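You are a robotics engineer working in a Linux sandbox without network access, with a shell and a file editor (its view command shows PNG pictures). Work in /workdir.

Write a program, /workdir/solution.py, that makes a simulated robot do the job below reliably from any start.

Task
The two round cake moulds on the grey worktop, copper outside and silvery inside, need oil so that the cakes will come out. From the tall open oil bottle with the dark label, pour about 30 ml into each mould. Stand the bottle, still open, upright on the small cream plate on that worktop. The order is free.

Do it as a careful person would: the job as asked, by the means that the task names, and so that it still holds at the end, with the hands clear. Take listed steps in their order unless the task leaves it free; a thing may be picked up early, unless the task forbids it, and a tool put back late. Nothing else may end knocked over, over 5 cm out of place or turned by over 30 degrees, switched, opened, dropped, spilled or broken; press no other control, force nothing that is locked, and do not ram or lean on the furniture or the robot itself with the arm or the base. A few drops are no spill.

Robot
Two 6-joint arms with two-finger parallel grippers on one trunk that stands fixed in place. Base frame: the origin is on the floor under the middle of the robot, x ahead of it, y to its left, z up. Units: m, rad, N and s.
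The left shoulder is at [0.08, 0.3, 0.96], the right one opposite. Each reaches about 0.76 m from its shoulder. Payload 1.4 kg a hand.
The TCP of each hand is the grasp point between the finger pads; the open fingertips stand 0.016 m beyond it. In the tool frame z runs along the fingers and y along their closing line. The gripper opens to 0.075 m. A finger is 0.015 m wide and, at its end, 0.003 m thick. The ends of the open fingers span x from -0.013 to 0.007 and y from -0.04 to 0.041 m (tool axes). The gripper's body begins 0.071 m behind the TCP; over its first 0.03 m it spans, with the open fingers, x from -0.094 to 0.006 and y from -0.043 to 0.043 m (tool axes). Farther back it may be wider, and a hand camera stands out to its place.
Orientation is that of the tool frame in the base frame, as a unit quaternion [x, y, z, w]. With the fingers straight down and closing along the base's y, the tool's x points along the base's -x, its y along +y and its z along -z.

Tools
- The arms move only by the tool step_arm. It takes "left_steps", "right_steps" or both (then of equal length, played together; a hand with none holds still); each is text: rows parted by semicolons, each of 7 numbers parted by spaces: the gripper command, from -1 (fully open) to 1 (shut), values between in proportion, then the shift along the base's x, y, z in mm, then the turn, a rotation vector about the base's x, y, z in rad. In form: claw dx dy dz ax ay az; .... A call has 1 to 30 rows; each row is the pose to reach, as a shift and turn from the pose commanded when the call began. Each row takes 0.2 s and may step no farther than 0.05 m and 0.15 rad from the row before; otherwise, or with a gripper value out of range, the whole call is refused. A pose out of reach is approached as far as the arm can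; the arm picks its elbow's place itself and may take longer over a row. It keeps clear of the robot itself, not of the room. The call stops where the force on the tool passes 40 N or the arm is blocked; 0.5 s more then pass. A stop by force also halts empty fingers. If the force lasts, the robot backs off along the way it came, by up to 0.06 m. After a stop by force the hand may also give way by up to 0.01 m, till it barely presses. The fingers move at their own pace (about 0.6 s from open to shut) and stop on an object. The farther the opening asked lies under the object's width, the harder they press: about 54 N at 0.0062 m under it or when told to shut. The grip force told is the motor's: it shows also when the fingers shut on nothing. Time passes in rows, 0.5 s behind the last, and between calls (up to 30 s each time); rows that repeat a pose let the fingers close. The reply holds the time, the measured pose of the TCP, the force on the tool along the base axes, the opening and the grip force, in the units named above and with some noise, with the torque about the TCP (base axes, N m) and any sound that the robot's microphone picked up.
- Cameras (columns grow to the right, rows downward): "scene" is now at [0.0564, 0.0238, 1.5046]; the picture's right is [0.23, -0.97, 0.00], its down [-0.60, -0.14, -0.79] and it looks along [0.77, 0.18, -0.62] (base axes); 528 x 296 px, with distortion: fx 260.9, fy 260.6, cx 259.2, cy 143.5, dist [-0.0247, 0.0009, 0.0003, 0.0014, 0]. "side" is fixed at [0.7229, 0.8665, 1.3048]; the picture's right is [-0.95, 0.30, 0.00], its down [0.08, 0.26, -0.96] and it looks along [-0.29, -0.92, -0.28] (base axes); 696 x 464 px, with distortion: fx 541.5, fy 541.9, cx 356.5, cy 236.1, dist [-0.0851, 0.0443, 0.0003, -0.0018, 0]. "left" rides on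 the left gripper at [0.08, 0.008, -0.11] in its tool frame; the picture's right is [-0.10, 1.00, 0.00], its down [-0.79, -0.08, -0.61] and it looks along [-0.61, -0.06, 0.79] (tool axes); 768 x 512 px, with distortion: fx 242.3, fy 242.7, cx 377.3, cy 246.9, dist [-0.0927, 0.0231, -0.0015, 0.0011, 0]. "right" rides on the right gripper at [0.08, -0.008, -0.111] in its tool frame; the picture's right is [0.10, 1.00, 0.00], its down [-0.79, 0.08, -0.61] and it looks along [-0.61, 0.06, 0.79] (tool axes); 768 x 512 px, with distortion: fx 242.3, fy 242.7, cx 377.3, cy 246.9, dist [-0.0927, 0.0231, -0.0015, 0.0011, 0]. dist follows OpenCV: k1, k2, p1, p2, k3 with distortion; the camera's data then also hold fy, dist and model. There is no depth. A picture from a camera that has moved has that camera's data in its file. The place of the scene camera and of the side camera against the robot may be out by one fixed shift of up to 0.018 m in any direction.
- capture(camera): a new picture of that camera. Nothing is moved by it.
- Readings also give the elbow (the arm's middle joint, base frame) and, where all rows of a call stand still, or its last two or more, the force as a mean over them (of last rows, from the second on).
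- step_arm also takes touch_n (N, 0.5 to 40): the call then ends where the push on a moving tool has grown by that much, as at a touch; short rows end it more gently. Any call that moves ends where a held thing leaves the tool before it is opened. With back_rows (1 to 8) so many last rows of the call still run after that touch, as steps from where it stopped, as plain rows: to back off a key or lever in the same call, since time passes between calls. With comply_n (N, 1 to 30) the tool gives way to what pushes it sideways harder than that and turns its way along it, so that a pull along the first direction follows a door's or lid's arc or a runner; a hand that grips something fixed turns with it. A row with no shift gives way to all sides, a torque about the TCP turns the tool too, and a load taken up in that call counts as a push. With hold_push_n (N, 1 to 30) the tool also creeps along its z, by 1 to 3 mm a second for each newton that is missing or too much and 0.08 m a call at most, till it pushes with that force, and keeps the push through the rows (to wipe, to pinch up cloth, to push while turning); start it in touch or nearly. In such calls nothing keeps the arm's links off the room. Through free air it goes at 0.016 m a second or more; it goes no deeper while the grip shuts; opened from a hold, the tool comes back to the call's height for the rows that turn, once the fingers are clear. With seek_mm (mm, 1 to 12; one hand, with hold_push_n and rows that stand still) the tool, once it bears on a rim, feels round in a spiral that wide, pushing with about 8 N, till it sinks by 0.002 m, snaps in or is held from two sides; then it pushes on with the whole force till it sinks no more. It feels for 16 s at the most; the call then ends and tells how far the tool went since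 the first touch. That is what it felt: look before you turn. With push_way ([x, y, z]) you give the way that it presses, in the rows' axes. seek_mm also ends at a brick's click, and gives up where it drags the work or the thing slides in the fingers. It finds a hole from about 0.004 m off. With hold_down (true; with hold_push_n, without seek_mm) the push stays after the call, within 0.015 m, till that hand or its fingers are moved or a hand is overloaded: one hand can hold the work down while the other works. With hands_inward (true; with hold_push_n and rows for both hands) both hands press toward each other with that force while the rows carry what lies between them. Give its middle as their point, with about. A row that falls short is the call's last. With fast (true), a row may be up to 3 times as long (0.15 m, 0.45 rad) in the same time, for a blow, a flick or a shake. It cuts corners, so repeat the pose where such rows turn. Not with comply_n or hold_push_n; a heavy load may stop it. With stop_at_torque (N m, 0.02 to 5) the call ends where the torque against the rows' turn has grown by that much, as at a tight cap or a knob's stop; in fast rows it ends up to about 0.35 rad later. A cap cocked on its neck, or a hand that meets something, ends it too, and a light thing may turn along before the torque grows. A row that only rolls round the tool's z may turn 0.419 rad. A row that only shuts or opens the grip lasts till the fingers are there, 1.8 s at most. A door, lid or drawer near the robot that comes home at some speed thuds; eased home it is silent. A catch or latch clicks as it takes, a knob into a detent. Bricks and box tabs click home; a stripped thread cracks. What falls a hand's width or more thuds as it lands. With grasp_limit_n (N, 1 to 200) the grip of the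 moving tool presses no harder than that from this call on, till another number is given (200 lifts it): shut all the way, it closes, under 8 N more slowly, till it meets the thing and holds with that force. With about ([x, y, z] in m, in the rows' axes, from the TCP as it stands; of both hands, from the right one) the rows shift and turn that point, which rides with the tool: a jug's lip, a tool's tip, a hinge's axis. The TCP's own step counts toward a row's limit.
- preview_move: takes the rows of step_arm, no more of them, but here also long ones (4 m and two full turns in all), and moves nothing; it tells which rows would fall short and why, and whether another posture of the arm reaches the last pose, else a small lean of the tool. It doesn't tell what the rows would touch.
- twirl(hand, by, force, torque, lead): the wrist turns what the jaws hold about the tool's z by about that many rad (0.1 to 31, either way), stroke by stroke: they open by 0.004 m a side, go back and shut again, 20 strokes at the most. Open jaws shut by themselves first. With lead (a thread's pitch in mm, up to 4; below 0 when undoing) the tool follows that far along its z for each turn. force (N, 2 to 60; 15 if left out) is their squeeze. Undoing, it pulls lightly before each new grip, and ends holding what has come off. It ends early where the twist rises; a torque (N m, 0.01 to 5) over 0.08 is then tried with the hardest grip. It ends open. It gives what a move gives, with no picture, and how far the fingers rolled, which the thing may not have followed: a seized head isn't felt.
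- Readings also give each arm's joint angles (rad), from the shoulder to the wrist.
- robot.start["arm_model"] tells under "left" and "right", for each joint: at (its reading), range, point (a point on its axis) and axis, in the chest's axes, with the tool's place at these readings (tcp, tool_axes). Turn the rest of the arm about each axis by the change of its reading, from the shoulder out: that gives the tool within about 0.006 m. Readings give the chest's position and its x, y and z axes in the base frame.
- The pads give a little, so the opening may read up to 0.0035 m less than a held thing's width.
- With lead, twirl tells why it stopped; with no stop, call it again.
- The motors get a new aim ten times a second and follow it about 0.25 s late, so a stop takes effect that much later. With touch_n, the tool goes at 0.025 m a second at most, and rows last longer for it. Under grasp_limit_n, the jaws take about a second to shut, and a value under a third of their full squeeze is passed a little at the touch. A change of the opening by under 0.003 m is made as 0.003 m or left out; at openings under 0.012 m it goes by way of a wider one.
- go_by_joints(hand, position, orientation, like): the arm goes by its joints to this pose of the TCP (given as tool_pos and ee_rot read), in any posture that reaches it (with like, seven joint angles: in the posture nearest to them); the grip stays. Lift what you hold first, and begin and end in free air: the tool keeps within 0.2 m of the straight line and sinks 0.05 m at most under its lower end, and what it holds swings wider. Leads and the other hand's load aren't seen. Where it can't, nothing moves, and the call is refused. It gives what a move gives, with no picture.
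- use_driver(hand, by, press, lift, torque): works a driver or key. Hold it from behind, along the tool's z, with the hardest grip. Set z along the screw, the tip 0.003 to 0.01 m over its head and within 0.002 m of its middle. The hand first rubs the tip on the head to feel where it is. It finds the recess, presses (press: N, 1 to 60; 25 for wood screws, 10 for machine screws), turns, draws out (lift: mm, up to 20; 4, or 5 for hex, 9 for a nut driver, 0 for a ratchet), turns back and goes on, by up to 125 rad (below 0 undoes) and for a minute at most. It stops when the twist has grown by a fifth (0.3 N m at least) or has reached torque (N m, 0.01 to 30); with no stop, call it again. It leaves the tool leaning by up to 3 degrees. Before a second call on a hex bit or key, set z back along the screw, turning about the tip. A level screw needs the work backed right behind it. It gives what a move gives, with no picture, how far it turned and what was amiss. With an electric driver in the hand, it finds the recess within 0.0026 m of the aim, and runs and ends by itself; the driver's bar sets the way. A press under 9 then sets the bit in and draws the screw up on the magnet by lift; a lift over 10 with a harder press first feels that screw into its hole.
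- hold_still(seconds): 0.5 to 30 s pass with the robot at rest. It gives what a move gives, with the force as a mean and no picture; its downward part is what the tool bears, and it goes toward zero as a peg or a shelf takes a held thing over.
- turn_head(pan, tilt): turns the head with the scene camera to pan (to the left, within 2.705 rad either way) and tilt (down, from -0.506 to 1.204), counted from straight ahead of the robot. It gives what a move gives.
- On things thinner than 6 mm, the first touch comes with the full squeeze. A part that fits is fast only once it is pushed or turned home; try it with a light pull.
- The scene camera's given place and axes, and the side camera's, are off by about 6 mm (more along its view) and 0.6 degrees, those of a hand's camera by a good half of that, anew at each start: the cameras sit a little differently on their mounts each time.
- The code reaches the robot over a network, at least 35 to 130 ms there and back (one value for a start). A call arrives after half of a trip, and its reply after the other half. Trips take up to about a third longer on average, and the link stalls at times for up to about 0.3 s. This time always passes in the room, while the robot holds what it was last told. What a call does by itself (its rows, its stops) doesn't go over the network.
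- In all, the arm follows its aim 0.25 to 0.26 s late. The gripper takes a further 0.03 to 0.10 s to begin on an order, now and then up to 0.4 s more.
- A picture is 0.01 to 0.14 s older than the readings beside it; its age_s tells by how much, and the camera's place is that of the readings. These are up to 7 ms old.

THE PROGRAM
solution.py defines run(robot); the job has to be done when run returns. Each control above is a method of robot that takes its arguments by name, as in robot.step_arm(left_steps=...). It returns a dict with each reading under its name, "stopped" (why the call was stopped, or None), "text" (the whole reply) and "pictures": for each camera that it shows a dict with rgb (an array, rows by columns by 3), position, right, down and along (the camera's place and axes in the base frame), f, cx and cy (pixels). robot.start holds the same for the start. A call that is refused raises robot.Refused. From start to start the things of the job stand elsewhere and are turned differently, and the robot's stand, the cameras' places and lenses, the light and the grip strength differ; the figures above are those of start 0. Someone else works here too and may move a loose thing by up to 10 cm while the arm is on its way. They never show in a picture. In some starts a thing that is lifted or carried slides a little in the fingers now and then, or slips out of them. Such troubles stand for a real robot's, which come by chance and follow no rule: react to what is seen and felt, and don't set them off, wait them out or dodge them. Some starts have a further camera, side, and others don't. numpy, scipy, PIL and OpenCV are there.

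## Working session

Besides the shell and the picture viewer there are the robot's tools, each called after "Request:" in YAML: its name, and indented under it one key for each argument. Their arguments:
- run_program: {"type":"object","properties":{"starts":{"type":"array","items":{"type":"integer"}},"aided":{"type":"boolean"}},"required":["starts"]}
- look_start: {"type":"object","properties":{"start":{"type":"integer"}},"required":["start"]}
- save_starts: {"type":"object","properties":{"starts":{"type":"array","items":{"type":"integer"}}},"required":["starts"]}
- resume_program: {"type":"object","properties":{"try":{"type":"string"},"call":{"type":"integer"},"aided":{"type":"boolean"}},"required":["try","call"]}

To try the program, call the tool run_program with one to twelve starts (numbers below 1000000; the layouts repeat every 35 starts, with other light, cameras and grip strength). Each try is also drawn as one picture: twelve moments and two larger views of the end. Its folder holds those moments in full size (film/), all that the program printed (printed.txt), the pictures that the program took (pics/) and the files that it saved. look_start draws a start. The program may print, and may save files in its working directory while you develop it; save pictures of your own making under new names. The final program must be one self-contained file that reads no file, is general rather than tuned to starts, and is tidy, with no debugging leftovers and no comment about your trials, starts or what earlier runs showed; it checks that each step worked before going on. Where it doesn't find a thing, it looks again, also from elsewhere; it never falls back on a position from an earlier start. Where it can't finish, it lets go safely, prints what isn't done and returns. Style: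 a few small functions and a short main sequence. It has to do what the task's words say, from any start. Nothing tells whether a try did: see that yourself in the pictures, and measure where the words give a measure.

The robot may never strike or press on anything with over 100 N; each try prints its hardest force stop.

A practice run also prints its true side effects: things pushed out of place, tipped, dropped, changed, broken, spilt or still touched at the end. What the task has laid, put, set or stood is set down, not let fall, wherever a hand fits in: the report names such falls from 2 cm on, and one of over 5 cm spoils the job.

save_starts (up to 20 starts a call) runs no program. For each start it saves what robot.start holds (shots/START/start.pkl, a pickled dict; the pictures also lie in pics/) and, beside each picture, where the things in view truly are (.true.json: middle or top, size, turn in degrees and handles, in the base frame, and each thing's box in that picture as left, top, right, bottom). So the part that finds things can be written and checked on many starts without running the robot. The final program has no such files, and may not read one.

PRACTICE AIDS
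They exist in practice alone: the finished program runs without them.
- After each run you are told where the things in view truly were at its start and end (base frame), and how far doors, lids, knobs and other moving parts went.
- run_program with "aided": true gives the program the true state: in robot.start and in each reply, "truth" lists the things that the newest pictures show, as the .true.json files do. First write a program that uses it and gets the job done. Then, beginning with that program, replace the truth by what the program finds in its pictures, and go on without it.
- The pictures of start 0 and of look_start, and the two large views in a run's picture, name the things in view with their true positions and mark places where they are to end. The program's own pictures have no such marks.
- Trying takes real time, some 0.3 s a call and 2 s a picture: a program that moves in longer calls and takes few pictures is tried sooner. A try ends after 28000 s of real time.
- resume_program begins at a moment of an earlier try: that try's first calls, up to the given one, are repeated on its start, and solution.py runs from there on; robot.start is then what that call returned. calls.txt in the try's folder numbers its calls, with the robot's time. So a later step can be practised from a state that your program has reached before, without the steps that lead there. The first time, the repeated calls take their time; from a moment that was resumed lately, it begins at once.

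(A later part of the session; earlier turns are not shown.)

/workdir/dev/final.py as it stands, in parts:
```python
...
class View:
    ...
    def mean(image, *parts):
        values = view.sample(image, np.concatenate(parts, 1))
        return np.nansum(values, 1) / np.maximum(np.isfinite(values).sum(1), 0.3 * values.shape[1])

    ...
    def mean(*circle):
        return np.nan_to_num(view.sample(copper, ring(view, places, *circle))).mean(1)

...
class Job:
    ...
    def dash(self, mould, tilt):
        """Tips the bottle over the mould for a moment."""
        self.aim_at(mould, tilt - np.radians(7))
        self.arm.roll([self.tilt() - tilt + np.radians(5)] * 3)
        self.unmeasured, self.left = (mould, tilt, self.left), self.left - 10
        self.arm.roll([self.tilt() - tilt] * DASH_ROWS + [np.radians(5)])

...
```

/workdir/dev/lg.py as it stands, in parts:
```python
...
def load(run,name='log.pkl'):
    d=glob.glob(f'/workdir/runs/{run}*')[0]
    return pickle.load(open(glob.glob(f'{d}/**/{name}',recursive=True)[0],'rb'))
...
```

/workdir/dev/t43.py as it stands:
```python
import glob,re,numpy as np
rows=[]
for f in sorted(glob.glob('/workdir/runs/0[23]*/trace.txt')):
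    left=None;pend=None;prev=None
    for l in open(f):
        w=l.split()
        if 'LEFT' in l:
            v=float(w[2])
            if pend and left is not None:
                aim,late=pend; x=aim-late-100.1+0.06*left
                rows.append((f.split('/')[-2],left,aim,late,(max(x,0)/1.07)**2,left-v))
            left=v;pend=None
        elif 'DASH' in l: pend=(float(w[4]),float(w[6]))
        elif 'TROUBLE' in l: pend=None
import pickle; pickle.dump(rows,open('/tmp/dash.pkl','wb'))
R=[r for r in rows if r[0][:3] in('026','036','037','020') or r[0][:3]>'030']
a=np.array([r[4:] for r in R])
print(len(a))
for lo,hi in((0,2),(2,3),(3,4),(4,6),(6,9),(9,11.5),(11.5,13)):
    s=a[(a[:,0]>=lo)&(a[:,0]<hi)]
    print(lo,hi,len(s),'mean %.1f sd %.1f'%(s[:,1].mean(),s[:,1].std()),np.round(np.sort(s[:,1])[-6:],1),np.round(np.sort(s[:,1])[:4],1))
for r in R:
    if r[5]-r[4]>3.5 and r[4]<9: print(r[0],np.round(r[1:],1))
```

```bash
cd /workdir && python dev/t43.py >/dev/null; cat > dev/t44.py <<'E'
import pickle,numpy as np
rows=pickle.load(open('/tmp/dash.pkl','rb'))
R=[r for r in rows if r[0][:3] in('026','020') or r[0][:3]>'030']
a=np.array([r[4:] for r in R]); a=a[a[:,0]>3]
e=1.07*(np.sqrt(np.clip(a[:,1],0,None))-np.sqrt(a[:,0]))
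print('angle sd',e.std(),'mean',e.mean(),np.round(np.sort(e)[-6:],2))
rng=np.random.default_rng(0); N=400000
def sim(want,thr):
    oil=np.zeros(N); n=np.zeros(N); seen=np.zeros(N); off=rng.normal(0,.5,N)
    for _ in range(12):
        go=seen<thr
        w=want(30-seen); x=1.07*np.sqrt(np.clip(w,0,None))+0.45*rng.standard_t(8,N)*0.87
        oil+=go*(np.clip(x,0,None)/1.07)**2; n+=go
        seen=np.where(go,oil+rng.normal(0,.5,N)-off,seen)
    t=oil/1.018
    return 'dashes %.2f mean %.1f sd %.2f  >33 %.4f >35 %.4f >37.5 %.5f <27 %.4f <25 %.5f'%(n.mean(),t.mean(),t.std(),(t>33).mean(),(t>35).mean(),(t>37.5).mean(),(t<27).mean(),(t<25).mean())
for name,want in dict(now=lambda r:np.minimum(.65*r,12),f55=lambda r:np.minimum(.55*r,12),f5=lambda r:np.minimum(.5*r,12),o1=lambda r:np.minimum(.6*(r-1),12),o2=lambda r:np.minimum(.65*r-1,12)).items():
    for thr in(27.5,28): print(name,thr,sim(want,thr))
E
python dev/t44.py
```

```text
angle sd 0.500334118546944 mean 0.005435958107426618 [0.92 1.02 1.04 1.07 1.11 1.32]
now 27.5 dashes 3.41 mean 28.7 sd 1.57  >33 0.0169 >35 0.0054 >37.5 0.00167 <27 0.0891 <25 0.00010
now 28 dashes 3.59 mean 29.0 sd 1.49  >33 0.0179 >35 0.0055 >37.5 0.00179 <27 0.0349 <25 0.00001
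f55 27.5 dashes 3.88 mean 28.4 sd 1.43  >33 0.0102 >35 0.0032 >37.5 0.00093 <27 0.1119 <25 0.00014
f55 28 dashes 4.12 mean 28.8 sd 1.36  >33 0.0115 >35 0.0035 >37.5 0.00112 <27 0.0437 <25 0.00001
f5 27.5 dashes 4.21 mean 28.3 sd 1.37  >33 0.0083 >35 0.0027 >37.5 0.00085 <27 0.1239 <25 0.00016
f5 28 dashes 4.47 mean 28.7 sd 1.31  >33 0.0093 >35 0.0028 >37.5 0.00092 <27 0.0491 <25 0.00001
o1 27.5 dashes 4.01 mean 28.2 sd 1.35  >33 0.0083 >35 0.0027 >37.5 0.00091 <27 0.1385 <25 0.00014
o1 28 dashes 4.34 mean 28.5 sd 1.28  >33 0.0087 >35 0.0029 >37.5 0.00092 <27 0.0582 <25 0.00001
o2 27.5 dashes 4.03 mean 28.1 sd 1.33  >33 0.0080 >35 0.0028 >37.5 0.00096 <27 0.1568 <25 0.00015
o2 28 dashes 4.44 mean 28.4 sd 1.26  >33 0.0084 >35 0.0029 >37.5 0.00098 <27 0.0703 <25 0.00001
```

```bash
cd /workdir && cmp solution.py dev/final_038.py && echo same-as-final; grep -c "dev hooks" solution.py
```

```text
same-as-final
0
```

Request:
run_program:
  starts: [6020,6023,6025,6028,6034,6035,6036,6040,6041,6043,6045,6052]

```text
start 6020: the program ran to its end; ended at 254 s after 125 calls; force stops 0; side effects: none; picture: runs/040_start6020/film.png
truly, at the start (base frame, m): oil bottle middle [0.66, 0.017, 1.059], turned -83.0 degrees; copper cake mould middle [0.59, 0.33, 0.931], turned -90.0 degrees; copper cake mould middle [0.57, 0.15, 0.931], turned -90.0 degrees; dessert plate middle [0.563, -0.149, 0.901], turned 101.0 degrees; lid middle [0.5, 0.03, 0.898], turned -90.0 degrees; cutlery drawer middle [0.656, 0.342, 0.753], slid to 0.0 (shut 0.0, open 0.359); lamp button middle [0.765, 0.325, 0.908], slid to -0.0 (shut 0.0, open 0.004); utensil drawer middle [0.656, -0.061, 0.753], slid to 0.0 (shut 0.0, open 0.359); tea towel middle [0.696, -0.257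, 1.126], its own corners [[0.659, -0.303, 0.891], [0.601, -0.303, 0.951], [0.693, -0.253, 1.495], [0.661, -0.191, 1.111]], 8% lying open; battery table lamp middle [0.809, 0.325, 1.036], turned -90.0 degrees; oven temperature dial middle [0.479, 0.7, 0.764], turned to 0.0 degrees (shut 0.0, open 260.0); kitchen roll middle [0.75, 0.085, 1.002], turned -90.0 degrees
truly, at the end (base frame, m): oil bottle middle [0.568, -0.146, 1.064], turned -94.0 degrees; copper cake mould middle [0.59, 0.33, 0.931], turned -90.0 degrees; copper cake mould middle [0.57, 0.15, 0.931], turned -90.0 degrees; dessert plate middle [0.563, -0.149, 0.901], turned 101.0 degrees; oven temperature dial middle [0.479, 0.7, 0.764], turned to 0.0 degrees (shut 0.0, open 260.0); tea towel middle [0.696, -0.257, 1.126], its own corners [[0.659, -0.303, 0.891], [0.601, -0.303, 0.951], [0.693, -0.253, 1.495], [0.661, -0.191, 1.111]], 8% lying open
truly, parts that move: cutlery drawer slides from 0 (shut) to 359 (open) mm: 0 at the start, 0 to 0 on the way, 0 at the end; lamp button slides from 0 (shut) to 4 (open) mm: -0 at the start, -0 to -0 on the way, -0 at the end; utensil drawer slides from 0 (shut) to 359 (open) mm: 0 at the start, 0 to 0 on the way, 0 at the end; oven temperature dial turns from 0 (shut) to 260 (open) degrees: 0 at the start, 0 to 0 on the way, 0 at the end
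Trouble: the hand has come up without the bottle's weight.
Done. The moulds got 29.5 and 31.6 ml.

start 6023: the program ran to its end; ended at 252 s after 139 calls; force stops 0; side effects: none; picture: runs/040_start6023/film.png
truly, at the start (base frame, m): oil bottle middle [0.63, 0.01, 1.059], turned -90.0 degrees; copper cake mould middle [0.59, 0.33, 0.931], turned -90.0 degrees; copper cake mould middle [0.57, 0.15, 0.931], turned -90.0 degrees; dessert plate middle [0.546, -0.164, 0.901], turned -121.0 degrees; lid middle [0.5, 0.03, 0.898], turned -90.0 degrees; cutlery drawer middle [0.656, 0.342, 0.753], slid to 0.0 (shut 0.0, open 0.359); lamp button middle [0.765, 0.325, 0.908], slid to -0.0 (shut 0.0, open 0.004); utensil drawer middle [0.656, -0.061, 0.753], slid to 0.0 (shut 0.0, open 0.359); tea towel middle [0.696, -0.257, 1.126], its own corners [[0.659, -0.303, 0.891], [0.601, -0.303, 0.951], [0.693, -0.253, 1.495], [0.661, -0.191, 1.111]], 8% lying open; oven temperature dial middle [0.479, 0.7, 0.764], turned to 0.0 degrees (shut 0.0, open 260.0); battery table lamp middle [0.809, 0.325, 1.036], turned -90.0 degrees; kitchen roll middle [0.75, 0.085, 1.002], turned -90.0 degrees
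truly, at the end (base frame, m): oil bottle middle [0.542, -0.163, 1.064], turned -98.0 degrees; copper cake mould middle [0.59, 0.33, 0.931], turned -90.0 degrees; copper cake mould middle [0.57, 0.15, 0.931], turned -90.0 degrees; dessert plate middle [0.546, -0.164, 0.901], turned -121.0 degrees; oven temperature dial middle [0.479, 0.7, 0.764], turned to 0.0 degrees (shut 0.0, open 260.0); tea towel middle [0.696, -0.257, 1.126], its own corners [[0.659, -0.303, 0.891], [0.601, -0.303, 0.951], [0.693, -0.253, 1.495], [0.661, -0.191, 1.111]], 8% lying open
truly, parts that move: cutlery drawer slides from 0 (shut) to 359 (open) mm: 0 at the start, 0 to 0 on the way, 0 at the end; lamp button slides from 0 (shut) to 4 (open) mm: -0 at the start, -0 to -0 on the way, -0 at the end; utensil drawer slides from 0 (shut) to 359 (open) mm: 0 at the start, 0 to 0 on the way, 0 at the end; oven temperature dial turns from 0 (shut) to 260 (open) degrees: 0 at the start, 0 to 0 on the way, 0 at the end
Done. The moulds got 29.7 and 32.0 ml.

start 6025: the program ran to its end; ended at 320 s after 176 calls; force stops 0; side effects: none; picture: runs/040_start6025/film.png
truly, at the start (base frame, m): oil bottle middle [0.716, -0.085, 1.059], turned -82.0 degrees; copper cake mould middle [0.69, 0.23, 0.931], turned -90.0 degrees; copper cake mould middle [0.662, 0.045, 0.931], turned 0.0 degrees; dessert plate middle [0.616, -0.271, 0.901], turned 178.0 degrees; lid middle [0.6, -0.07, 0.898], turned -90.0 degrees; hob four zone key middle [0.604, 0.59, 0.896], slid to -0.0 (shut 0.0, open 0.002); oven temperature dial middle [0.579, 0.6, 0.764], turned to 0.0 degrees (shut 0.0, open 260.0); cutlery drawer middle [0.756, 0.242, 0.753], slid to 0.0 (shut 0.0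, open 0.359); hob three zone key middle [0.604, 0.63, 0.896], slid to -0.0 (shut 0.0, open 0.002); utensil drawer middle [0.756, -0.161, 0.753], slid to 0.0 (shut 0.0, open 0.359); hob two zone key middle [0.604, 0.67, 0.896], slid to -0.0 (shut 0.0, open 0.002)
truly, at the end (base frame, m): oil bottle middle [0.621, -0.279, 1.064], turned -91.0 degrees; copper cake mould middle [0.69, 0.23, 0.931], turned -90.0 degrees; copper cake mould middle [0.662, 0.045, 0.931], turned 0.0 degrees; dessert plate middle [0.616, -0.271, 0.901], turned 179.0 degrees; hob four zone key middle [0.604, 0.59, 0.896], slid to -0.0 (shut 0.0, open 0.002); hob three zone key middle [0.604, 0.63, 0.896], slid to -0.0 (shut 0.0, open 0.002); oven temperature dial middle [0.579, 0.6, 0.764], turned to 0.0 degrees (shut 0.0, open 260.0); hob two zone key middle [0.604, 0.67, 0.896], slid to -0.0 (shut 0.0, open 0.002); hob one zone key middle [0.604, 0.71, 0.896], slid to -0.0 (shut 0.0, open 0.002)
truly, parts that move: hob four zone key slides from 0 (shut) to 2 (open) mm: -0 at the start, -0 to -0 on the way, -0 at the end; oven temperature dial turns from 0 (shut) to 260 (open) degrees: 0 at the start, 0 to 0 on the way, 0 at the end; cutlery drawer slides from 0 (shut) to 359 (open) mm: 0 at the start, 0 to 0 on the way, 0 at the end; hob three zone key slides from 0 (shut) to 2 (open) mm: -0 at the start, -0 to -0 on the way, -0 at the end; utensil drawer slides from 0 (shut) to 359 (open) mm: 0 at the start, 0 to 0 on the way, 0 at the end; hob two zone key slides from 0 (shut) to 2 (open) mm: -0 at the start, -0 to -0 on the way, -0 at the end; hob one zone key slides from 0 (shut) to 2 (open) mm: -0 at the start, -0 to -0 on the way, -0 at the end; lamp button slides from 0 (shut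) to 4 (open) mm: -0 at the start, -0 to -0 on the way, -0 at the end
Trouble: the right arm was stopped: stopped in row 14 (right hand): the arm was blocked; the commanded pose is now the measured one.
Trouble: the right arm was stopped: stopped in row 14 (right hand): the arm was blocked; the commanded pose is now the measured one.
Done. The moulds got 28.5 and 29.6 ml.

start 6028: the program ran to its end; ended at 502 s after 244 calls; force stops 0; side effects: none; picture: runs/040_start6028/film.png
truly, at the start (base frame, m): oil bottle middle [0.758, -0.189, 1.059], turned -42.0 degrees; copper cake mould middle [0.64, 0.18, 0.931], turned -90.0 degrees; copper cake mould middle [0.62, 0.0, 0.931], turned -90.0 degrees; dessert plate middle [0.6, -0.273, 0.901], turned -5.0 degrees; lid middle [0.55, -0.12, 0.898], turned -90.0 degrees; hob four zone key middle [0.554, 0.54, 0.896], slid to -0.0 (shut 0.0, open 0.002); oven temperature dial middle [0.529, 0.55, 0.764], turned to 0.0 degrees (shut 0.0, open 260.0); hob three zone key middle [0.554, 0.58, 0.896], slid to -0.0 (shut 0.0, open 0.002); utensil drawer middle [0.706, -0.211, 0.753], slid to 0.0 (shut 0.0, open 0.359); cutlery drawer middle [0.706, 0.192, 0.753], slid to 0.0 (shut 0.0, open 0.359); hob two zone key middle [0.554, 0.62, 0.896], slid to -0.0 (shut 0.0, open 0.002); hob one zone key middle [0.554, 0.66, 0.896], slid to -0.0 (shut 0.0, open 0.002); tea towel middle [0.746, -0.407, 1.126], its own corners [[0.709, -0.453, 0.891], [0.651, -0.453, 0.951], [0.743, -0.403, 1.495], [0.711, -0.341, 1.111]], 8% lying open; lamp button middle [0.815, 0.175, 0.908], slid to -0.0 (shut 0.0, open 0.004)
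truly, at the end (base frame, m): oil bottle middle [0.606, -0.276, 1.064], turned -43.0 degrees; copper cake mould middle [0.64, 0.18, 0.931], turned -90.0 degrees; copper cake mould middle [0.62, 0.0, 0.931], turned -90.0 degrees; dessert plate middle [0.6, -0.273, 0.901], turned -5.0 degrees; hob four zone key middle [0.554, 0.54, 0.896], slid to -0.0 (shut 0.0, open 0.002); hob three zone key middle [0.554, 0.58, 0.896], slid to -0.0 (shut 0.0, open 0.002); hob two zone key middle [0.554, 0.62, 0.896], slid to -0.0 (shut 0.0, open 0.002); oven temperature dial middle [0.529, 0.55, 0.764], turned to 0.0 degrees (shut 0.0, open 260.0); hob one zone key middle [0.554, 0.66, 0.896], slid to -0.0 (shut 0.0, open 0.002); lid middle [0.55, -0.12, 0.898], turned -90.0 degrees; tea towel middle [0.746, -0.407, 1.126], its own corners [[0.709, -0.453, 0.891], [0.651, -0.453, 0.951], [0.743, -0.403, 1.495], [0.711, -0.341, 1.111]], 8% lying open
truly, parts that move: hob four zone key slides from 0 (shut) to 2 (open) mm: -0 at the start, -0 to -0 on the way, -0 at the end; oven temperature dial turns from 0 (shut) to 260 (open) degrees: 0 at the start, 0 to 0 on the way, 0 at the end; hob three zone key slides from 0 (shut) to 2 (open) mm: -0 at the start, -0 to -0 on the way, -0 at the end; utensil drawer slides from 0 (shut) to 359 (open) mm: 0 at the start, 0 to 0 on the way, 0 at the end; cutlery drawer slides from 0 (shut) to 359 (open) mm: 0 at the start, 0 to 0 on the way, 0 at the end; hob two zone key slides from 0 (shut) to 2 (open) mm: -0 at the start, -0 to -0 on the way, -0 at the end; hob one zone key slides from 0 (shut) to 2 (open) mm: -0 at the start, -0 to -0 on the way, -0 at the end; lamp button slides from 0 (shut) to 4 (open) mm: -0 at the start, -0 to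 -0 on the way, -0 at the end
Trouble: the bottle has slid in the fingers.
Trouble: the bottle has slid in the fingers.
Trouble: the bottle has slid in the fingers.
Trouble: the hand has come up without the bottle's weight.
Done. The moulds got 30.6 and 29.1 ml.

start 6034: the program ran to its end; ended at 254 s after 132 calls; force stops 0; side effects: none; picture: runs/040_start6034/film.png
truly, at the start (base frame, m): oil bottle middle [0.589, -0.005, 1.059], turned -2.0 degrees; copper cake mould middle [0.59, 0.33, 0.931], turned -90.0 degrees; copper cake mould middle [0.57, 0.15, 0.931], turned -90.0 degrees; dessert plate middle [0.552, -0.163, 0.901], turned 92.0 degrees; lid middle [0.5, 0.03, 0.898], turned -90.0 degrees; cutlery drawer middle [0.656, 0.342, 0.753], slid to 0.0 (shut 0.0, open 0.359); lamp button middle [0.765, 0.325, 0.908], slid to -0.0 (shut 0.0, open 0.004); utensil drawer middle [0.656, -0.061, 0.753], slid to 0.0 (shut 0.0, open 0.359); tea towel middle [0.696, -0.257, 1.126], its own corners [[0.659, -0.303, 0.891], [0.601, -0.303, 0.951], [0.693, -0.253, 1.495], [0.661, -0.191, 1.111]], 8% lying open; battery table lamp middle [0.809, 0.325, 1.036], turned -90.0 degrees; kitchen roll middle [0.75, 0.085, 1.002], turned -90.0 degrees; oven temperature dial middle [0.479, 0.7, 0.764], turned to 0.0 degrees (shut 0.0, open 260.0)
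truly, at the end (base frame, m): oil bottle middle [0.552, -0.16, 1.064], turned -10.0 degrees; copper cake mould middle [0.59, 0.33, 0.931], turned -90.0 degrees; copper cake mould middle [0.57, 0.15, 0.931], turned -90.0 degrees; dessert plate middle [0.552, -0.163, 0.901], turned 92.0 degrees; oven temperature dial middle [0.479, 0.7, 0.764], turned to 0.0 degrees (shut 0.0, open 260.0); tea towel middle [0.696, -0.257, 1.126], its own corners [[0.659, -0.303, 0.891], [0.601, -0.303, 0.951], [0.693, -0.253, 1.495], [0.661, -0.191, 1.111]], 8% lying open
truly, parts that move: cutlery drawer slides from 0 (shut) to 359 (open) mm: 0 at the start, 0 to 0 on the way, 0 at the end; lamp button slides from 0 (shut) to 4 (open) mm: -0 at the start, -0 to -0 on the way, -0 at the end; utensil drawer slides from 0 (shut) to 359 (open) mm: 0 at the start, 0 to 0 on the way, 0 at the end; oven temperature dial turns from 0 (shut) to 260 (open) degrees: 0 at the start, 0 to 0 on the way, 0 at the end
Done. The moulds got 28.5 and 31.7 ml.

start 6035: the program ran to its end; ended at 277 s after 148 calls; force stops 0; side effects: none; picture: runs/040_start6035/film.png
truly, at the start (base frame, m): oil bottle middle [0.694, -0.189, 1.059], turned 107.0 degrees; copper cake mould middle [0.64, 0.13, 0.931], turned -90.0 degrees; copper cake mould middle [0.62, -0.05, 0.931], turned -90.0 degrees; dessert plate middle [0.583, -0.368, 0.901], turned -7.0 degrees; lid middle [0.55, -0.17, 0.898], turned -90.0 degrees; hob four zone key middle [0.554, 0.49, 0.896], slid to -0.0 (shut 0.0, open 0.002); oven temperature dial middle [0.529, 0.5, 0.764], turned to 0.0 degrees (shut 0.0, open 260.0); hob three zone key middle [0.554, 0.53, 0.896], slid to -0.0 (shut 0.0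, open 0.002); hob two zone key middle [0.554, 0.57, 0.896], slid to -0.0 (shut 0.0, open 0.002); utensil drawer middle [0.706, -0.261, 0.753], slid to 0.0 (shut 0.0, open 0.359); hob one zone key middle [0.554, 0.61, 0.896], slid to -0.0 (shut 0.0, open 0.002); cutlery drawer middle [0.706, 0.142, 0.753], slid to 0.0 (shut 0.0, open 0.359)
truly, at the end (base frame, m): oil bottle middle [0.582, -0.37, 1.064], turned 98.0 degrees; copper cake mould middle [0.64, 0.13, 0.931], turned -90.0 degrees; copper cake mould middle [0.62, -0.05, 0.931], turned -90.0 degrees; dessert plate middle [0.583, -0.368, 0.901], turned -7.0 degrees; hob four zone key middle [0.554, 0.49, 0.896], slid to -0.0 (shut 0.0, open 0.002); hob three zone key middle [0.554, 0.53, 0.896], slid to -0.0 (shut 0.0, open 0.002); hob two zone key middle [0.554, 0.57, 0.896], slid to -0.0 (shut 0.0, open 0.002); oven temperature dial middle [0.529, 0.5, 0.764], turned to 0.0 degrees (shut 0.0, open 260.0); hob one zone key middle [0.554, 0.61, 0.896], slid to -0.0 (shut 0.0, open 0.002); lid middle [0.55, -0.17, 0.898], turned -90.0 degrees; tea towel middle [0.746, -0.457, 1.126], its own corners [[0.709, -0.503, 0.891], [0.651, -0.503, 0.951], [0.743, -0.453, 1.495], [0.711, -0.391, 1.111]], 8% lying open
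truly, parts that move: hob four zone key slides from 0 (shut) to 2 (open) mm: -0 at the start, -0 to -0 on the way, -0 at the end; oven temperature dial turns from 0 (shut) to 260 (open) degrees: 0 at the start, 0 to 0 on the way, 0 at the end; hob three zone key slides from 0 (shut) to 2 (open) mm: -0 at the start, -0 to -0 on the way, -0 at the end; hob two zone key slides from 0 (shut) to 2 (open) mm: -0 at the start, -0 to -0 on the way, -0 at the end; utensil drawer slides from 0 (shut) to 359 (open) mm: 0 at the start, 0 to 0 on the way, 0 at the end; hob one zone key slides from 0 (shut) to 2 (open) mm: -0 at the start, -0 to -0 on the way, -0 at the end; cutlery drawer slides from 0 (shut) to 359 (open) mm: 0 at the start, 0 to 0 on the way, 0 at the end; lamp button slides from 0 (shut) to 4 (open) mm: -0 at the start, -0 to -0 on the way, -0 at the end
Trouble: the bottle has slid in the fingers.
Done. The moulds got 28.5 and 28.0 ml.

start 6036: the program ran to its end; ended at 230 s after 133 calls; force stops 0; side effects: none; picture: runs/040_start6036/film.png
truly, at the start (base frame, m): oil bottle middle [0.707, -0.197, 1.059], turned -95.0 degrees; copper cake mould middle [0.702, 0.134, 0.931], turned -178.0 degrees; copper cake mould middle [0.628, -0.043, 0.931], turned -179.0 degrees; dessert plate middle [0.655, -0.372, 0.901], turned 143.0 degrees; lid middle [0.6, -0.17, 0.898], turned -90.0 degrees; hob four zone key middle [0.604, 0.49, 0.896], slid to -0.0 (shut 0.0, open 0.002); oven temperature dial middle [0.579, 0.5, 0.764], turned to 0.0 degrees (shut 0.0, open 260.0); hob three zone key middle [0.604, 0.53, 0.896], slid to -0.0 (shut 0.0, open 0.002); hob two zone key middle [0.604, 0.57, 0.896], slid to -0.0 (shut 0.0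, open 0.002); hob one zone key middle [0.604, 0.61, 0.896], slid to -0.0 (shut 0.0, open 0.002); utensil drawer middle [0.756, -0.261, 0.753], slid to 0.0 (shut 0.0, open 0.359); cutlery drawer middle [0.756, 0.142, 0.753], slid to 0.0 (shut 0.0, open 0.359)
truly, at the end (base frame, m): oil bottle middle [0.656, -0.371, 1.064], turned -104.0 degrees; copper cake mould middle [0.702, 0.134, 0.931], turned -178.0 degrees; copper cake mould middle [0.628, -0.043, 0.931], turned -179.0 degrees; dessert plate middle [0.655, -0.372, 0.901], turned 143.0 degrees; hob four zone key middle [0.604, 0.49, 0.896], slid to -0.0 (shut 0.0, open 0.002); hob three zone key middle [0.604, 0.53, 0.896], slid to -0.0 (shut 0.0, open 0.002); hob two zone key middle [0.604, 0.57, 0.896], slid to -0.0 (shut 0.0, open 0.002); oven temperature dial middle [0.579, 0.5, 0.764], turned to 0.0 degrees (shut 0.0, open 260.0); hob one zone key middle [0.604, 0.61, 0.896], slid to -0.0 (shut 0.0, open 0.002); lid middle [0.6, -0.17, 0.898], turned -90.0 degrees
truly, parts that move: hob four zone key slides from 0 (shut) to 2 (open) mm: -0 at the start, -0 to -0 on the way, -0 at the end; oven temperature dial turns from 0 (shut) to 260 (open) degrees: 0 at the start, 0 to 0 on the way, 0 at the end; hob three zone key slides from 0 (shut) to 2 (open) mm: -0 at the start, -0 to -0 on the way, -0 at the end; hob two zone key slides from 0 (shut) to 2 (open) mm: -0 at the start, -0 to -0 on the way, -0 at the end; hob one zone key slides from 0 (shut) to 2 (open) mm: -0 at the start, -0 to -0 on the way, -0 at the end; utensil drawer slides from 0 (shut) to 359 (open) mm: 0 at the start, 0 to 0 on the way, 0 at the end; cutlery drawer slides from 0 (shut) to 359 (open) mm: 0 at the start, 0 to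 0 on the way, 0 at the end; lamp button slides from 0 (shut) to 4 (open) mm: -0 at the start, -0 to -0 on the way, -0 at the end
Done. The moulds got 28.4 and 29.7 ml.

start 6040: the program ran to its end; ended at 200 s after 113 calls; force stops 0; side effects: none; picture: runs/040_start6040/film.png
truly, at the start (base frame, m): oil bottle middle [0.714, -0.133, 1.059], turned -179.0 degrees; copper cake mould middle [0.69, 0.18, 0.931], turned -90.0 degrees; copper cake mould middle [0.67, 0.0, 0.931], turned -90.0 degrees; dessert plate middle [0.636, -0.307, 0.901], turned -113.0 degrees; lid middle [0.6, -0.12, 0.898], turned -90.0 degrees; hob four zone key middle [0.604, 0.54, 0.896], slid to -0.0 (shut 0.0, open 0.002); oven temperature dial middle [0.579, 0.55, 0.764], turned to 0.0 degrees (shut 0.0, open 260.0); hob three zone key middle [0.604, 0.58, 0.896], slid to -0.0 (shut 0.0, open 0.002); hob two zone key middle [0.604, 0.62, 0.896], slid to -0.0 (shut 0.0, open 0.002); utensil drawer middle [0.756, -0.211, 0.753], slid to 0.0 (shut 0.0, open 0.359); cutlery drawer middle [0.756, 0.192, 0.753], slid to 0.0 (shut 0.0, open 0.359); hob one zone key middle [0.604, 0.66, 0.896], slid to -0.0 (shut 0.0, open 0.002)
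truly, at the end (base frame, m): oil bottle middle [0.634, -0.309, 1.064], turned 165.0 degrees; copper cake mould middle [0.69, 0.18, 0.931], turned -90.0 degrees; copper cake mould middle [0.67, 0.0, 0.931], turned -90.0 degrees; dessert plate middle [0.636, -0.307, 0.901], turned -113.0 degrees; hob four zone key middle [0.604, 0.54, 0.896], slid to -0.0 (shut 0.0, open 0.002); hob three zone key middle [0.604, 0.58, 0.896], slid to -0.0 (shut 0.0, open 0.002); hob two zone key middle [0.604, 0.62, 0.896], slid to -0.0 (shut 0.0, open 0.002); oven temperature dial middle [0.579, 0.55, 0.764], turned to 0.0 degrees (shut 0.0, open 260.0); hob one zone key middle [0.604, 0.66, 0.896], slid to -0.0 (shut 0.0, open 0.002); lid middle [0.6, -0.12, 0.898], turned -90.0 degrees
truly, parts that move: hob four zone key slides from 0 (shut) to 2 (open) mm: -0 at the start, -0 to -0 on the way, -0 at the end; oven temperature dial turns from 0 (shut) to 260 (open) degrees: 0 at the start, 0 to 0 on the way, 0 at the end; hob three zone key slides from 0 (shut) to 2 (open) mm: -0 at the start, -0 to -0 on the way, -0 at the end; hob two zone key slides from 0 (shut) to 2 (open) mm: -0 at the start, -0 to -0 on the way, -0 at the end; utensil drawer slides from 0 (shut) to 359 (open) mm: 0 at the start, 0 to 0 on the way, 0 at the end; cutlery drawer slides from 0 (shut) to 359 (open) mm: 0 at the start, 0 to 0 on the way, 0 at the end; hob one zone key slides from 0 (shut) to 2 (open) mm: -0 at the start, -0 to -0 on the way, -0 at the end; lamp button slides from 0 (shut) to 4 (open) mm: -0 at the start, -0 to -0 on the way, -0 at the end
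Done. The moulds got 28.4 and 31.2 ml.

start 6041: the program ran to its end; ended at 231 s after 130 calls; force stops 0; side effects: none; picture: runs/040_start6041/film.png
truly, at the start (base frame, m): oil bottle middle [0.685, -0.136, 1.059], turned -176.0 degrees; copper cake mould middle [0.69, 0.18, 0.931], turned -90.0 degrees; copper cake mould middle [0.67, 0.0, 0.931], turned -90.0 degrees; dessert plate middle [0.666, -0.316, 0.901], turned -34.0 degrees; lid middle [0.6, -0.12, 0.898], turned -90.0 degrees; hob four zone key middle [0.604, 0.54, 0.896], slid to -0.0 (shut 0.0, open 0.002); oven temperature dial middle [0.579, 0.55, 0.764], turned to 0.0 degrees (shut 0.0, open 260.0); hob three zone key middle [0.604, 0.58, 0.896], slid to -0.0 (shut 0.0, open 0.002); hob two zone key middle [0.604, 0.62, 0.896], slid to -0.0 (shut 0.0, open 0.002); utensil drawer middle [0.756, -0.211, 0.753], slid to 0.0 (shut 0.0, open 0.359); cutlery drawer middle [0.756, 0.192, 0.753], slid to 0.0 (shut 0.0, open 0.359); hob one zone key middle [0.604, 0.66, 0.896], slid to -0.0 (shut 0.0, open 0.002)
truly, at the end (base frame, m): oil bottle middle [0.668, -0.319, 1.064], turned 174.0 degrees; copper cake mould middle [0.69, 0.18, 0.931], turned -90.0 degrees; copper cake mould middle [0.67, 0.0, 0.931], turned -90.0 degrees; dessert plate middle [0.666, -0.316, 0.901], turned -34.0 degrees; hob four zone key middle [0.604, 0.54, 0.896], slid to -0.0 (shut 0.0, open 0.002); hob three zone key middle [0.604, 0.58, 0.896], slid to -0.0 (shut 0.0, open 0.002); hob two zone key middle [0.604, 0.62, 0.896], slid to -0.0 (shut 0.0, open 0.002); oven temperature dial middle [0.579, 0.55, 0.764], turned to 0.0 degrees (shut 0.0, open 260.0); hob one zone key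 middle [0.604, 0.66, 0.896], slid to -0.0 (shut 0.0, open 0.002); lid middle [0.6, -0.12, 0.898], turned -90.0 degrees
truly, parts that move: hob four zone key slides from 0 (shut) to 2 (open) mm: -0 at the start, -0 to -0 on the way, -0 at the end; oven temperature dial turns from 0 (shut) to 260 (open) degrees: 0 at the start, 0 to 0 on the way, 0 at the end; hob three zone key slides from 0 (shut) to 2 (open) mm: -0 at the start, -0 to -0 on the way, -0 at the end; hob two zone key slides from 0 (shut) to 2 (open) mm: -0 at the start, -0 to -0 on the way, -0 at the end; utensil drawer slides from 0 (shut) to 359 (open) mm: 0 at the start, 0 to 0 on the way, 0 at the end; cutlery drawer slides from 0 (shut) to 359 (open) mm: 0 at the start, 0 to 0 on the way, 0 at the end; hob one zone key slides from 0 (shut) to 2 (open) mm: -0 at the start, -0 to -0 on the way, -0 at the end; lamp button slides from 0 (shut) to 4 (open) mm: -0 at the start, -0 to -0 on the way, -0 at the end
Done. The moulds got 29.7 and 28.7 ml.

start 6043: the program ran to its end; ended at 266 s after 185 calls; force stops 0; side effects: none; picture: runs/040_start6043/film.png
truly, at the start (base frame, m): oil bottle middle [0.68, -0.19, 1.059], turned -90.0 degrees; copper cake mould middle [0.64, 0.13, 0.931], turned -90.0 degrees; copper cake mould middle [0.62, -0.05, 0.931], turned -90.0 degrees; dessert plate middle [0.582, -0.361, 0.901], turned -90.0 degrees; lid middle [0.55, -0.17, 0.898], turned -90.0 degrees; hob four zone key middle [0.554, 0.49, 0.896], slid to -0.0 (shut 0.0, open 0.002); oven temperature dial middle [0.529, 0.5, 0.764], turned to 0.0 degrees (shut 0.0, open 260.0); hob three zone key middle [0.554, 0.53, 0.896], slid to -0.0 (shut 0.0, open 0.002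); hob two zone key middle [0.554, 0.57, 0.896], slid to -0.0 (shut 0.0, open 0.002); utensil drawer middle [0.706, -0.261, 0.753], slid to 0.0 (shut 0.0, open 0.359); hob one zone key middle [0.554, 0.61, 0.896], slid to -0.0 (shut 0.0, open 0.002); cutlery drawer middle [0.706, 0.142, 0.753], slid to 0.0 (shut 0.0, open 0.359); tea towel middle [0.746, -0.457, 1.126], its own corners [[0.709, -0.503, 0.891], [0.651, -0.503, 0.951], [0.743, -0.453, 1.495], [0.711, -0.391, 1.111]], 8% lying open
truly, at the end (base frame, m): oil bottle middle [0.586, -0.368, 1.064], turned -103.0 degrees; copper cake mould middle [0.64, 0.13, 0.931], turned -90.0 degrees; copper cake mould middle [0.62, -0.05, 0.931], turned -90.0 degrees; dessert plate middle [0.582, -0.361, 0.901], turned -90.0 degrees; hob four zone key middle [0.554, 0.49, 0.896], slid to -0.0 (shut 0.0, open 0.002); hob three zone key middle [0.554, 0.53, 0.896], slid to -0.0 (shut 0.0, open 0.002); hob two zone key middle [0.554, 0.57, 0.896], slid to -0.0 (shut 0.0, open 0.002); hob one zone key middle [0.554, 0.61, 0.896], slid to -0.0 (shut 0.0, open 0.002); oven temperature dial middle [0.529, 0.5, 0.764], turned to 0.0 degrees (shut 0.0, open 260.0); lid middle [0.55, -0.17, 0.898], turned -90.0 degrees; tea towel middle [0.746, -0.457, 1.126], its own corners [[0.709, -0.503, 0.891], [0.651, -0.503, 0.951], [0.743, -0.453, 1.495], [0.711, -0.391, 1.111]], 8% lying open
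truly, parts that move: hob four zone key slides from 0 (shut) to 2 (open) mm: -0 at the start, -0 to -0 on the way, -0 at the end; oven temperature dial turns from 0 (shut) to 260 (open) degrees: 0 at the start, 0 to 0 on the way, 0 at the end; hob three zone key slides from 0 (shut) to 2 (open) mm: -0 at the start, -0 to -0 on the way, -0 at the end; hob two zone key slides from 0 (shut) to 2 (open) mm: -0 at the start, -0 to -0 on the way, -0 at the end; utensil drawer slides from 0 (shut) to 359 (open) mm: 0 at the start, 0 to 0 on the way, 0 at the end; hob one zone key slides from 0 (shut) to 2 (open) mm: -0 at the start, -0 to -0 on the way, -0 at the end; cutlery drawer slides from 0 (shut) to 359 (open) mm: 0 at the start, 0 to 0 on the way, 0 at the end; lamp button slides from 0 (shut) to 4 (open) mm: -0 at the start, -0 to -0 on the way, -0 at the end
Done. The moulds got 30.8 and 28.3 ml.

start 6045: the program ran to its end; ended at 210 s after 120 calls; force stops 0; side effects: none; picture: runs/040_start6045/film.png
truly, at the start (base frame, m): oil bottle middle [0.583, -0.208, 1.059], turned 178.0 degrees; copper cake mould middle [0.59, 0.13, 0.931], turned -90.0 degrees; copper cake mould middle [0.57, -0.05, 0.931], turned -90.0 degrees; dessert plate middle [0.545, -0.368, 0.901], turned 160.0 degrees; lid middle [0.5, -0.17, 0.898], turned -90.0 degrees; hob four zone key middle [0.504, 0.49, 0.896], slid to -0.0 (shut 0.0, open 0.002); oven temperature dial middle [0.479, 0.5, 0.764], turned to 0.0 degrees (shut 0.0, open 260.0); hob three zone key middle [0.504, 0.53, 0.896], slid to -0.0 (shut 0.0, open 0.002); hob two zone key middle [0.504, 0.57, 0.896], slid to -0.0 (shut 0.0, open 0.002); utensil drawer middle [0.656, -0.261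, 0.753], slid to 0.0 (shut 0.0, open 0.359); hob one zone key middle [0.504, 0.61, 0.896], slid to -0.0 (shut 0.0, open 0.002); cutlery drawer middle [0.656, 0.142, 0.753], slid to 0.0 (shut 0.0, open 0.359); lamp button middle [0.765, 0.125, 0.908], slid to -0.0 (shut 0.0, open 0.004); tea towel middle [0.696, -0.457, 1.126], its own corners [[0.659, -0.503, 0.891], [0.601, -0.503, 0.951], [0.693, -0.453, 1.495], [0.661, -0.391, 1.111]], 8% lying open; kitchen roll middle [0.75, -0.115, 1.002], turned -90.0 degrees; bottle stopper middle [0.825, -0.2, 0.909], turned -90.0 degrees
truly, at the end (base frame, m): oil bottle middle [0.544, -0.372, 1.064], turned 167.0 degrees; copper cake mould middle [0.59, 0.13, 0.931], turned -90.0 degrees; copper cake mould middle [0.57, -0.05, 0.931], turned -90.0 degrees; dessert plate middle [0.545, -0.368, 0.901], turned 160.0 degrees; hob four zone key middle [0.504, 0.49, 0.896], slid to -0.0 (shut 0.0, open 0.002); hob three zone key middle [0.504, 0.53, 0.896], slid to -0.0 (shut 0.0, open 0.002); hob two zone key middle [0.504, 0.57, 0.896], slid to -0.0 (shut 0.0, open 0.002); hob one zone key middle [0.504, 0.61, 0.896], slid to -0.0 (shut 0.0, open 0.002); oven temperature dial middle [0.479, 0.5, 0.764], turned to 0.0 degrees (shut 0.0, open 260.0); lid middle [0.5, -0.17, 0.898], turned -90.0 degrees; tea towel middle [0.696, -0.457, 1.126], its own corners [[0.659, -0.503, 0.891], [0.601, -0.503, 0.951], [0.693, -0.453, 1.495], [0.661, -0.391, 1.111]], 8% lying open
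truly, parts that move: hob four zone key slides from 0 (shut) to 2 (open) mm: -0 at the start, -0 to -0 on the way, -0 at the end; oven temperature dial turns from 0 (shut) to 260 (open) degrees: 0 at the start, 0 to 0 on the way, 0 at the end; hob three zone key slides from 0 (shut) to 2 (open) mm: -0 at the start, -0 to -0 on the way, -0 at the end; hob two zone key slides from 0 (shut) to 2 (open) mm: -0 at the start, -0 to -0 on the way, -0 at the end; utensil drawer slides from 0 (shut) to 359 (open) mm: 0 at the start, 0 to 0 on the way, 0 at the end; hob one zone key slides from 0 (shut) to 2 (open) mm: -0 at the start, -0 to -0 on the way, -0 at the end; cutlery drawer slides from 0 (shut) to 359 (open) mm: 0 at the start, 0 to 0 on the way, 0 at the end; lamp button slides from 0 (shut) to 4 (open) mm: -0 at the start, -0 to -0 on the way, -0 at the end
Done. The moulds got 28.0 and 29.5 ml.

start 6052: the program ran to its end; ended at 271 s after 145 calls; force stops 0; side effects: none; picture: runs/040_start6052/film.png
truly, at the start (base frame, m): oil bottle middle [0.703, 0.009, 1.059], turned -43.0 degrees; copper cake mould middle [0.64, 0.33, 0.931], turned -90.0 degrees; copper cake mould middle [0.62, 0.15, 0.931], turned -90.0 degrees; dessert plate middle [0.588, -0.173, 0.901], turned 149.0 degrees; lid middle [0.55, 0.03, 0.898], turned -90.0 degrees; cutlery drawer middle [0.706, 0.342, 0.753], slid to 0.0 (shut 0.0, open 0.359); utensil drawer middle [0.706, -0.061, 0.753], slid to 0.0 (shut 0.0, open 0.359); lamp button middle [0.815, 0.325, 0.908], slid to -0.0 (shut 0.0, open 0.004); tea towel middle [0.746, -0.257, 1.126], its own corners [[0.709, -0.303, 0.891], [0.651, -0.303, 0.951], [0.743, -0.253, 1.495], [0.711, -0.191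, 1.111]], 8% lying open; oven temperature dial middle [0.529, 0.7, 0.764], turned to 0.0 degrees (shut 0.0, open 260.0)
truly, at the end (base frame, m): oil bottle middle [0.586, -0.173, 1.064], turned -48.0 degrees; copper cake mould middle [0.64, 0.33, 0.931], turned -90.0 degrees; copper cake mould middle [0.62, 0.15, 0.931], turned -90.0 degrees; dessert plate middle [0.588, -0.173, 0.901], turned 149.0 degrees; oven temperature dial middle [0.529, 0.7, 0.764], turned to 0.0 degrees (shut 0.0, open 260.0); tea towel middle [0.746, -0.257, 1.126], its own corners [[0.709, -0.303, 0.891], [0.651, -0.303, 0.951], [0.743, -0.253, 1.495], [0.711, -0.191, 1.111]], 8% lying open
truly, parts that move: cutlery drawer slides from 0 (shut) to 359 (open) mm: 0 at the start, 0 to 0 on the way, 0 at the end; utensil drawer slides from 0 (shut) to 359 (open) mm: 0 at the start, 0 to 0 on the way, 0 at the end; lamp button slides from 0 (shut) to 4 (open) mm: -0 at the start, -0 to -0 on the way, -0 at the end; oven temperature dial turns from 0 (shut) to 260 (open) degrees: 0 at the start, 0 to 0 on the way, 0 at the end
Done. The moulds got 30.5 and 34.5 ml.
```

```bash
cd /workdir && cmp solution.py dev/final_038.py && echo same-as-final; grep -c "dev hooks\|pickle\|truth\|open(" solution.py; for d in runs/038_* runs/040_*; do echo "$(basename $d): $(tr '\n' ' ' < $d/printed.txt | sed 's/Trouble: the bottle has slid in the fingers\./[slid]/g; s/Trouble: the hand has come up without the bottle.s weight\./[lift slip]/g; s/Trouble: the right arm was stopped[^.]*\./[blocked]/g')"; done
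```

```text
same-as-final
0
038_start5026: Done. The moulds got 32.2 and 28.1 ml. 
038_start5027: Done. The moulds got 28.7 and 30.3 ml. 
038_start5030: [slid] Done. The moulds got 30.1 and 29.3 ml. 
038_start5031: Done. The moulds got 32.0 and 28.0 ml. 
038_start5032: Done. The moulds got 28.8 and 29.3 ml. 
038_start5033: Done. The moulds got 28.9 and 30.4 ml. 
038_start5034: Done. The moulds got 30.0 and 31.4 ml. 
038_start5035: Done. The moulds got 28.7 and 35.5 ml. 
038_start5036: Done. The moulds got 30.6 and 30.4 ml. 
038_start5037: Done. The moulds got 28.1 and 28.0 ml. 
038_start5038: Done. The moulds got 30.3 and 28.5 ml. 
038_start5039: Done. The moulds got 28.4 and 31.4 ml. 
040_start6020: [lift slip] Done. The moulds got 29.5 and 31.6 ml. 
040_start6023: Done. The moulds got 29.7 and 32.0 ml. 
040_start6025: [blocked] [blocked] Done. The moulds got 28.5 and 29.6 ml. 
040_start6028: [slid] [slid] [slid] [lift slip] Done. The moulds got 30.6 and 29.1 ml. 
040_start6034: Done. The moulds got 28.5 and 31.7 ml. 
040_start6035: [slid] Done. The moulds got 28.5 and 28.0 ml. 
040_start6036: Done. The moulds got 28.4 and 29.7 ml. 
040_start6040: Done. The moulds got 28.4 and 31.2 ml. 
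040_start6041: Done. The moulds got 29.7 and 28.7 ml. 
040_start6043: Done. The moulds got 30.8 and 28.3 ml. 
040_start6045: Done. The moulds got 28.0 and 29.5 ml. 
040_start6052: Done. The moulds got 30.5 and 34.5 ml. 
```

View /workdir/runs/040_start6025/film.png

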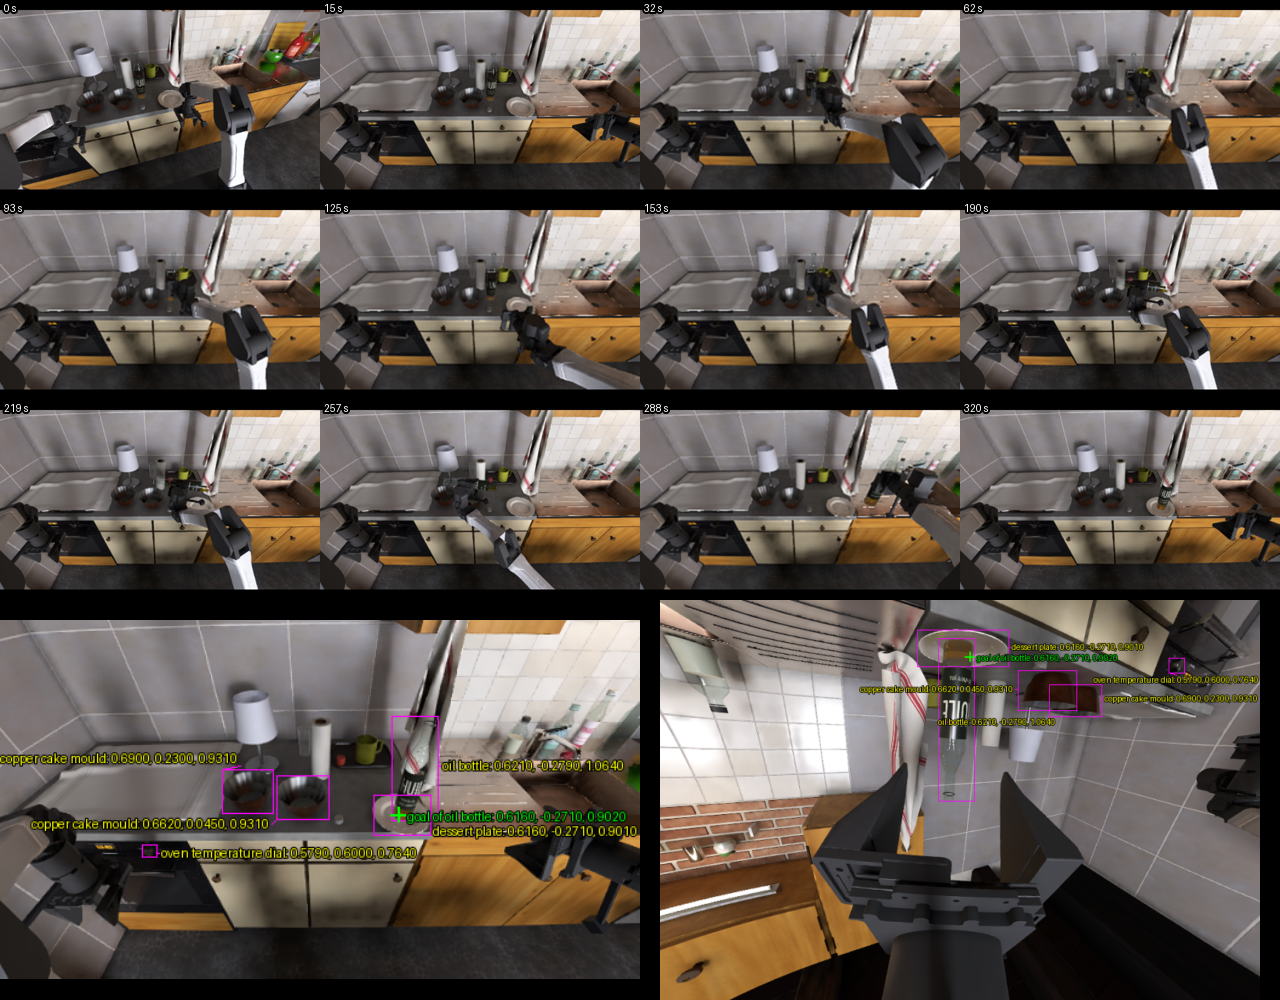

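View /workdir/runs/040_start6052/film.png

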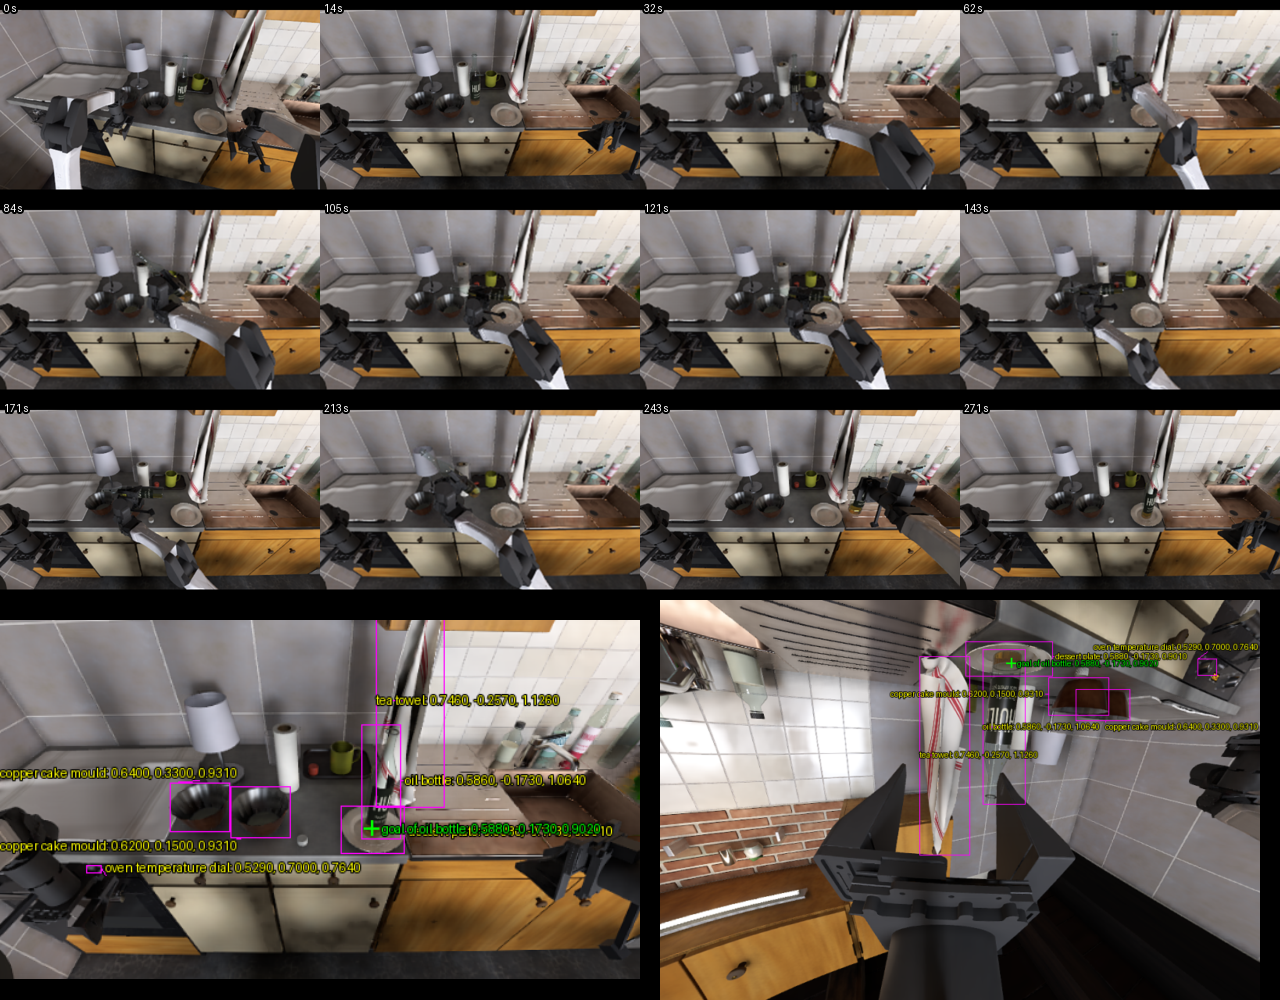

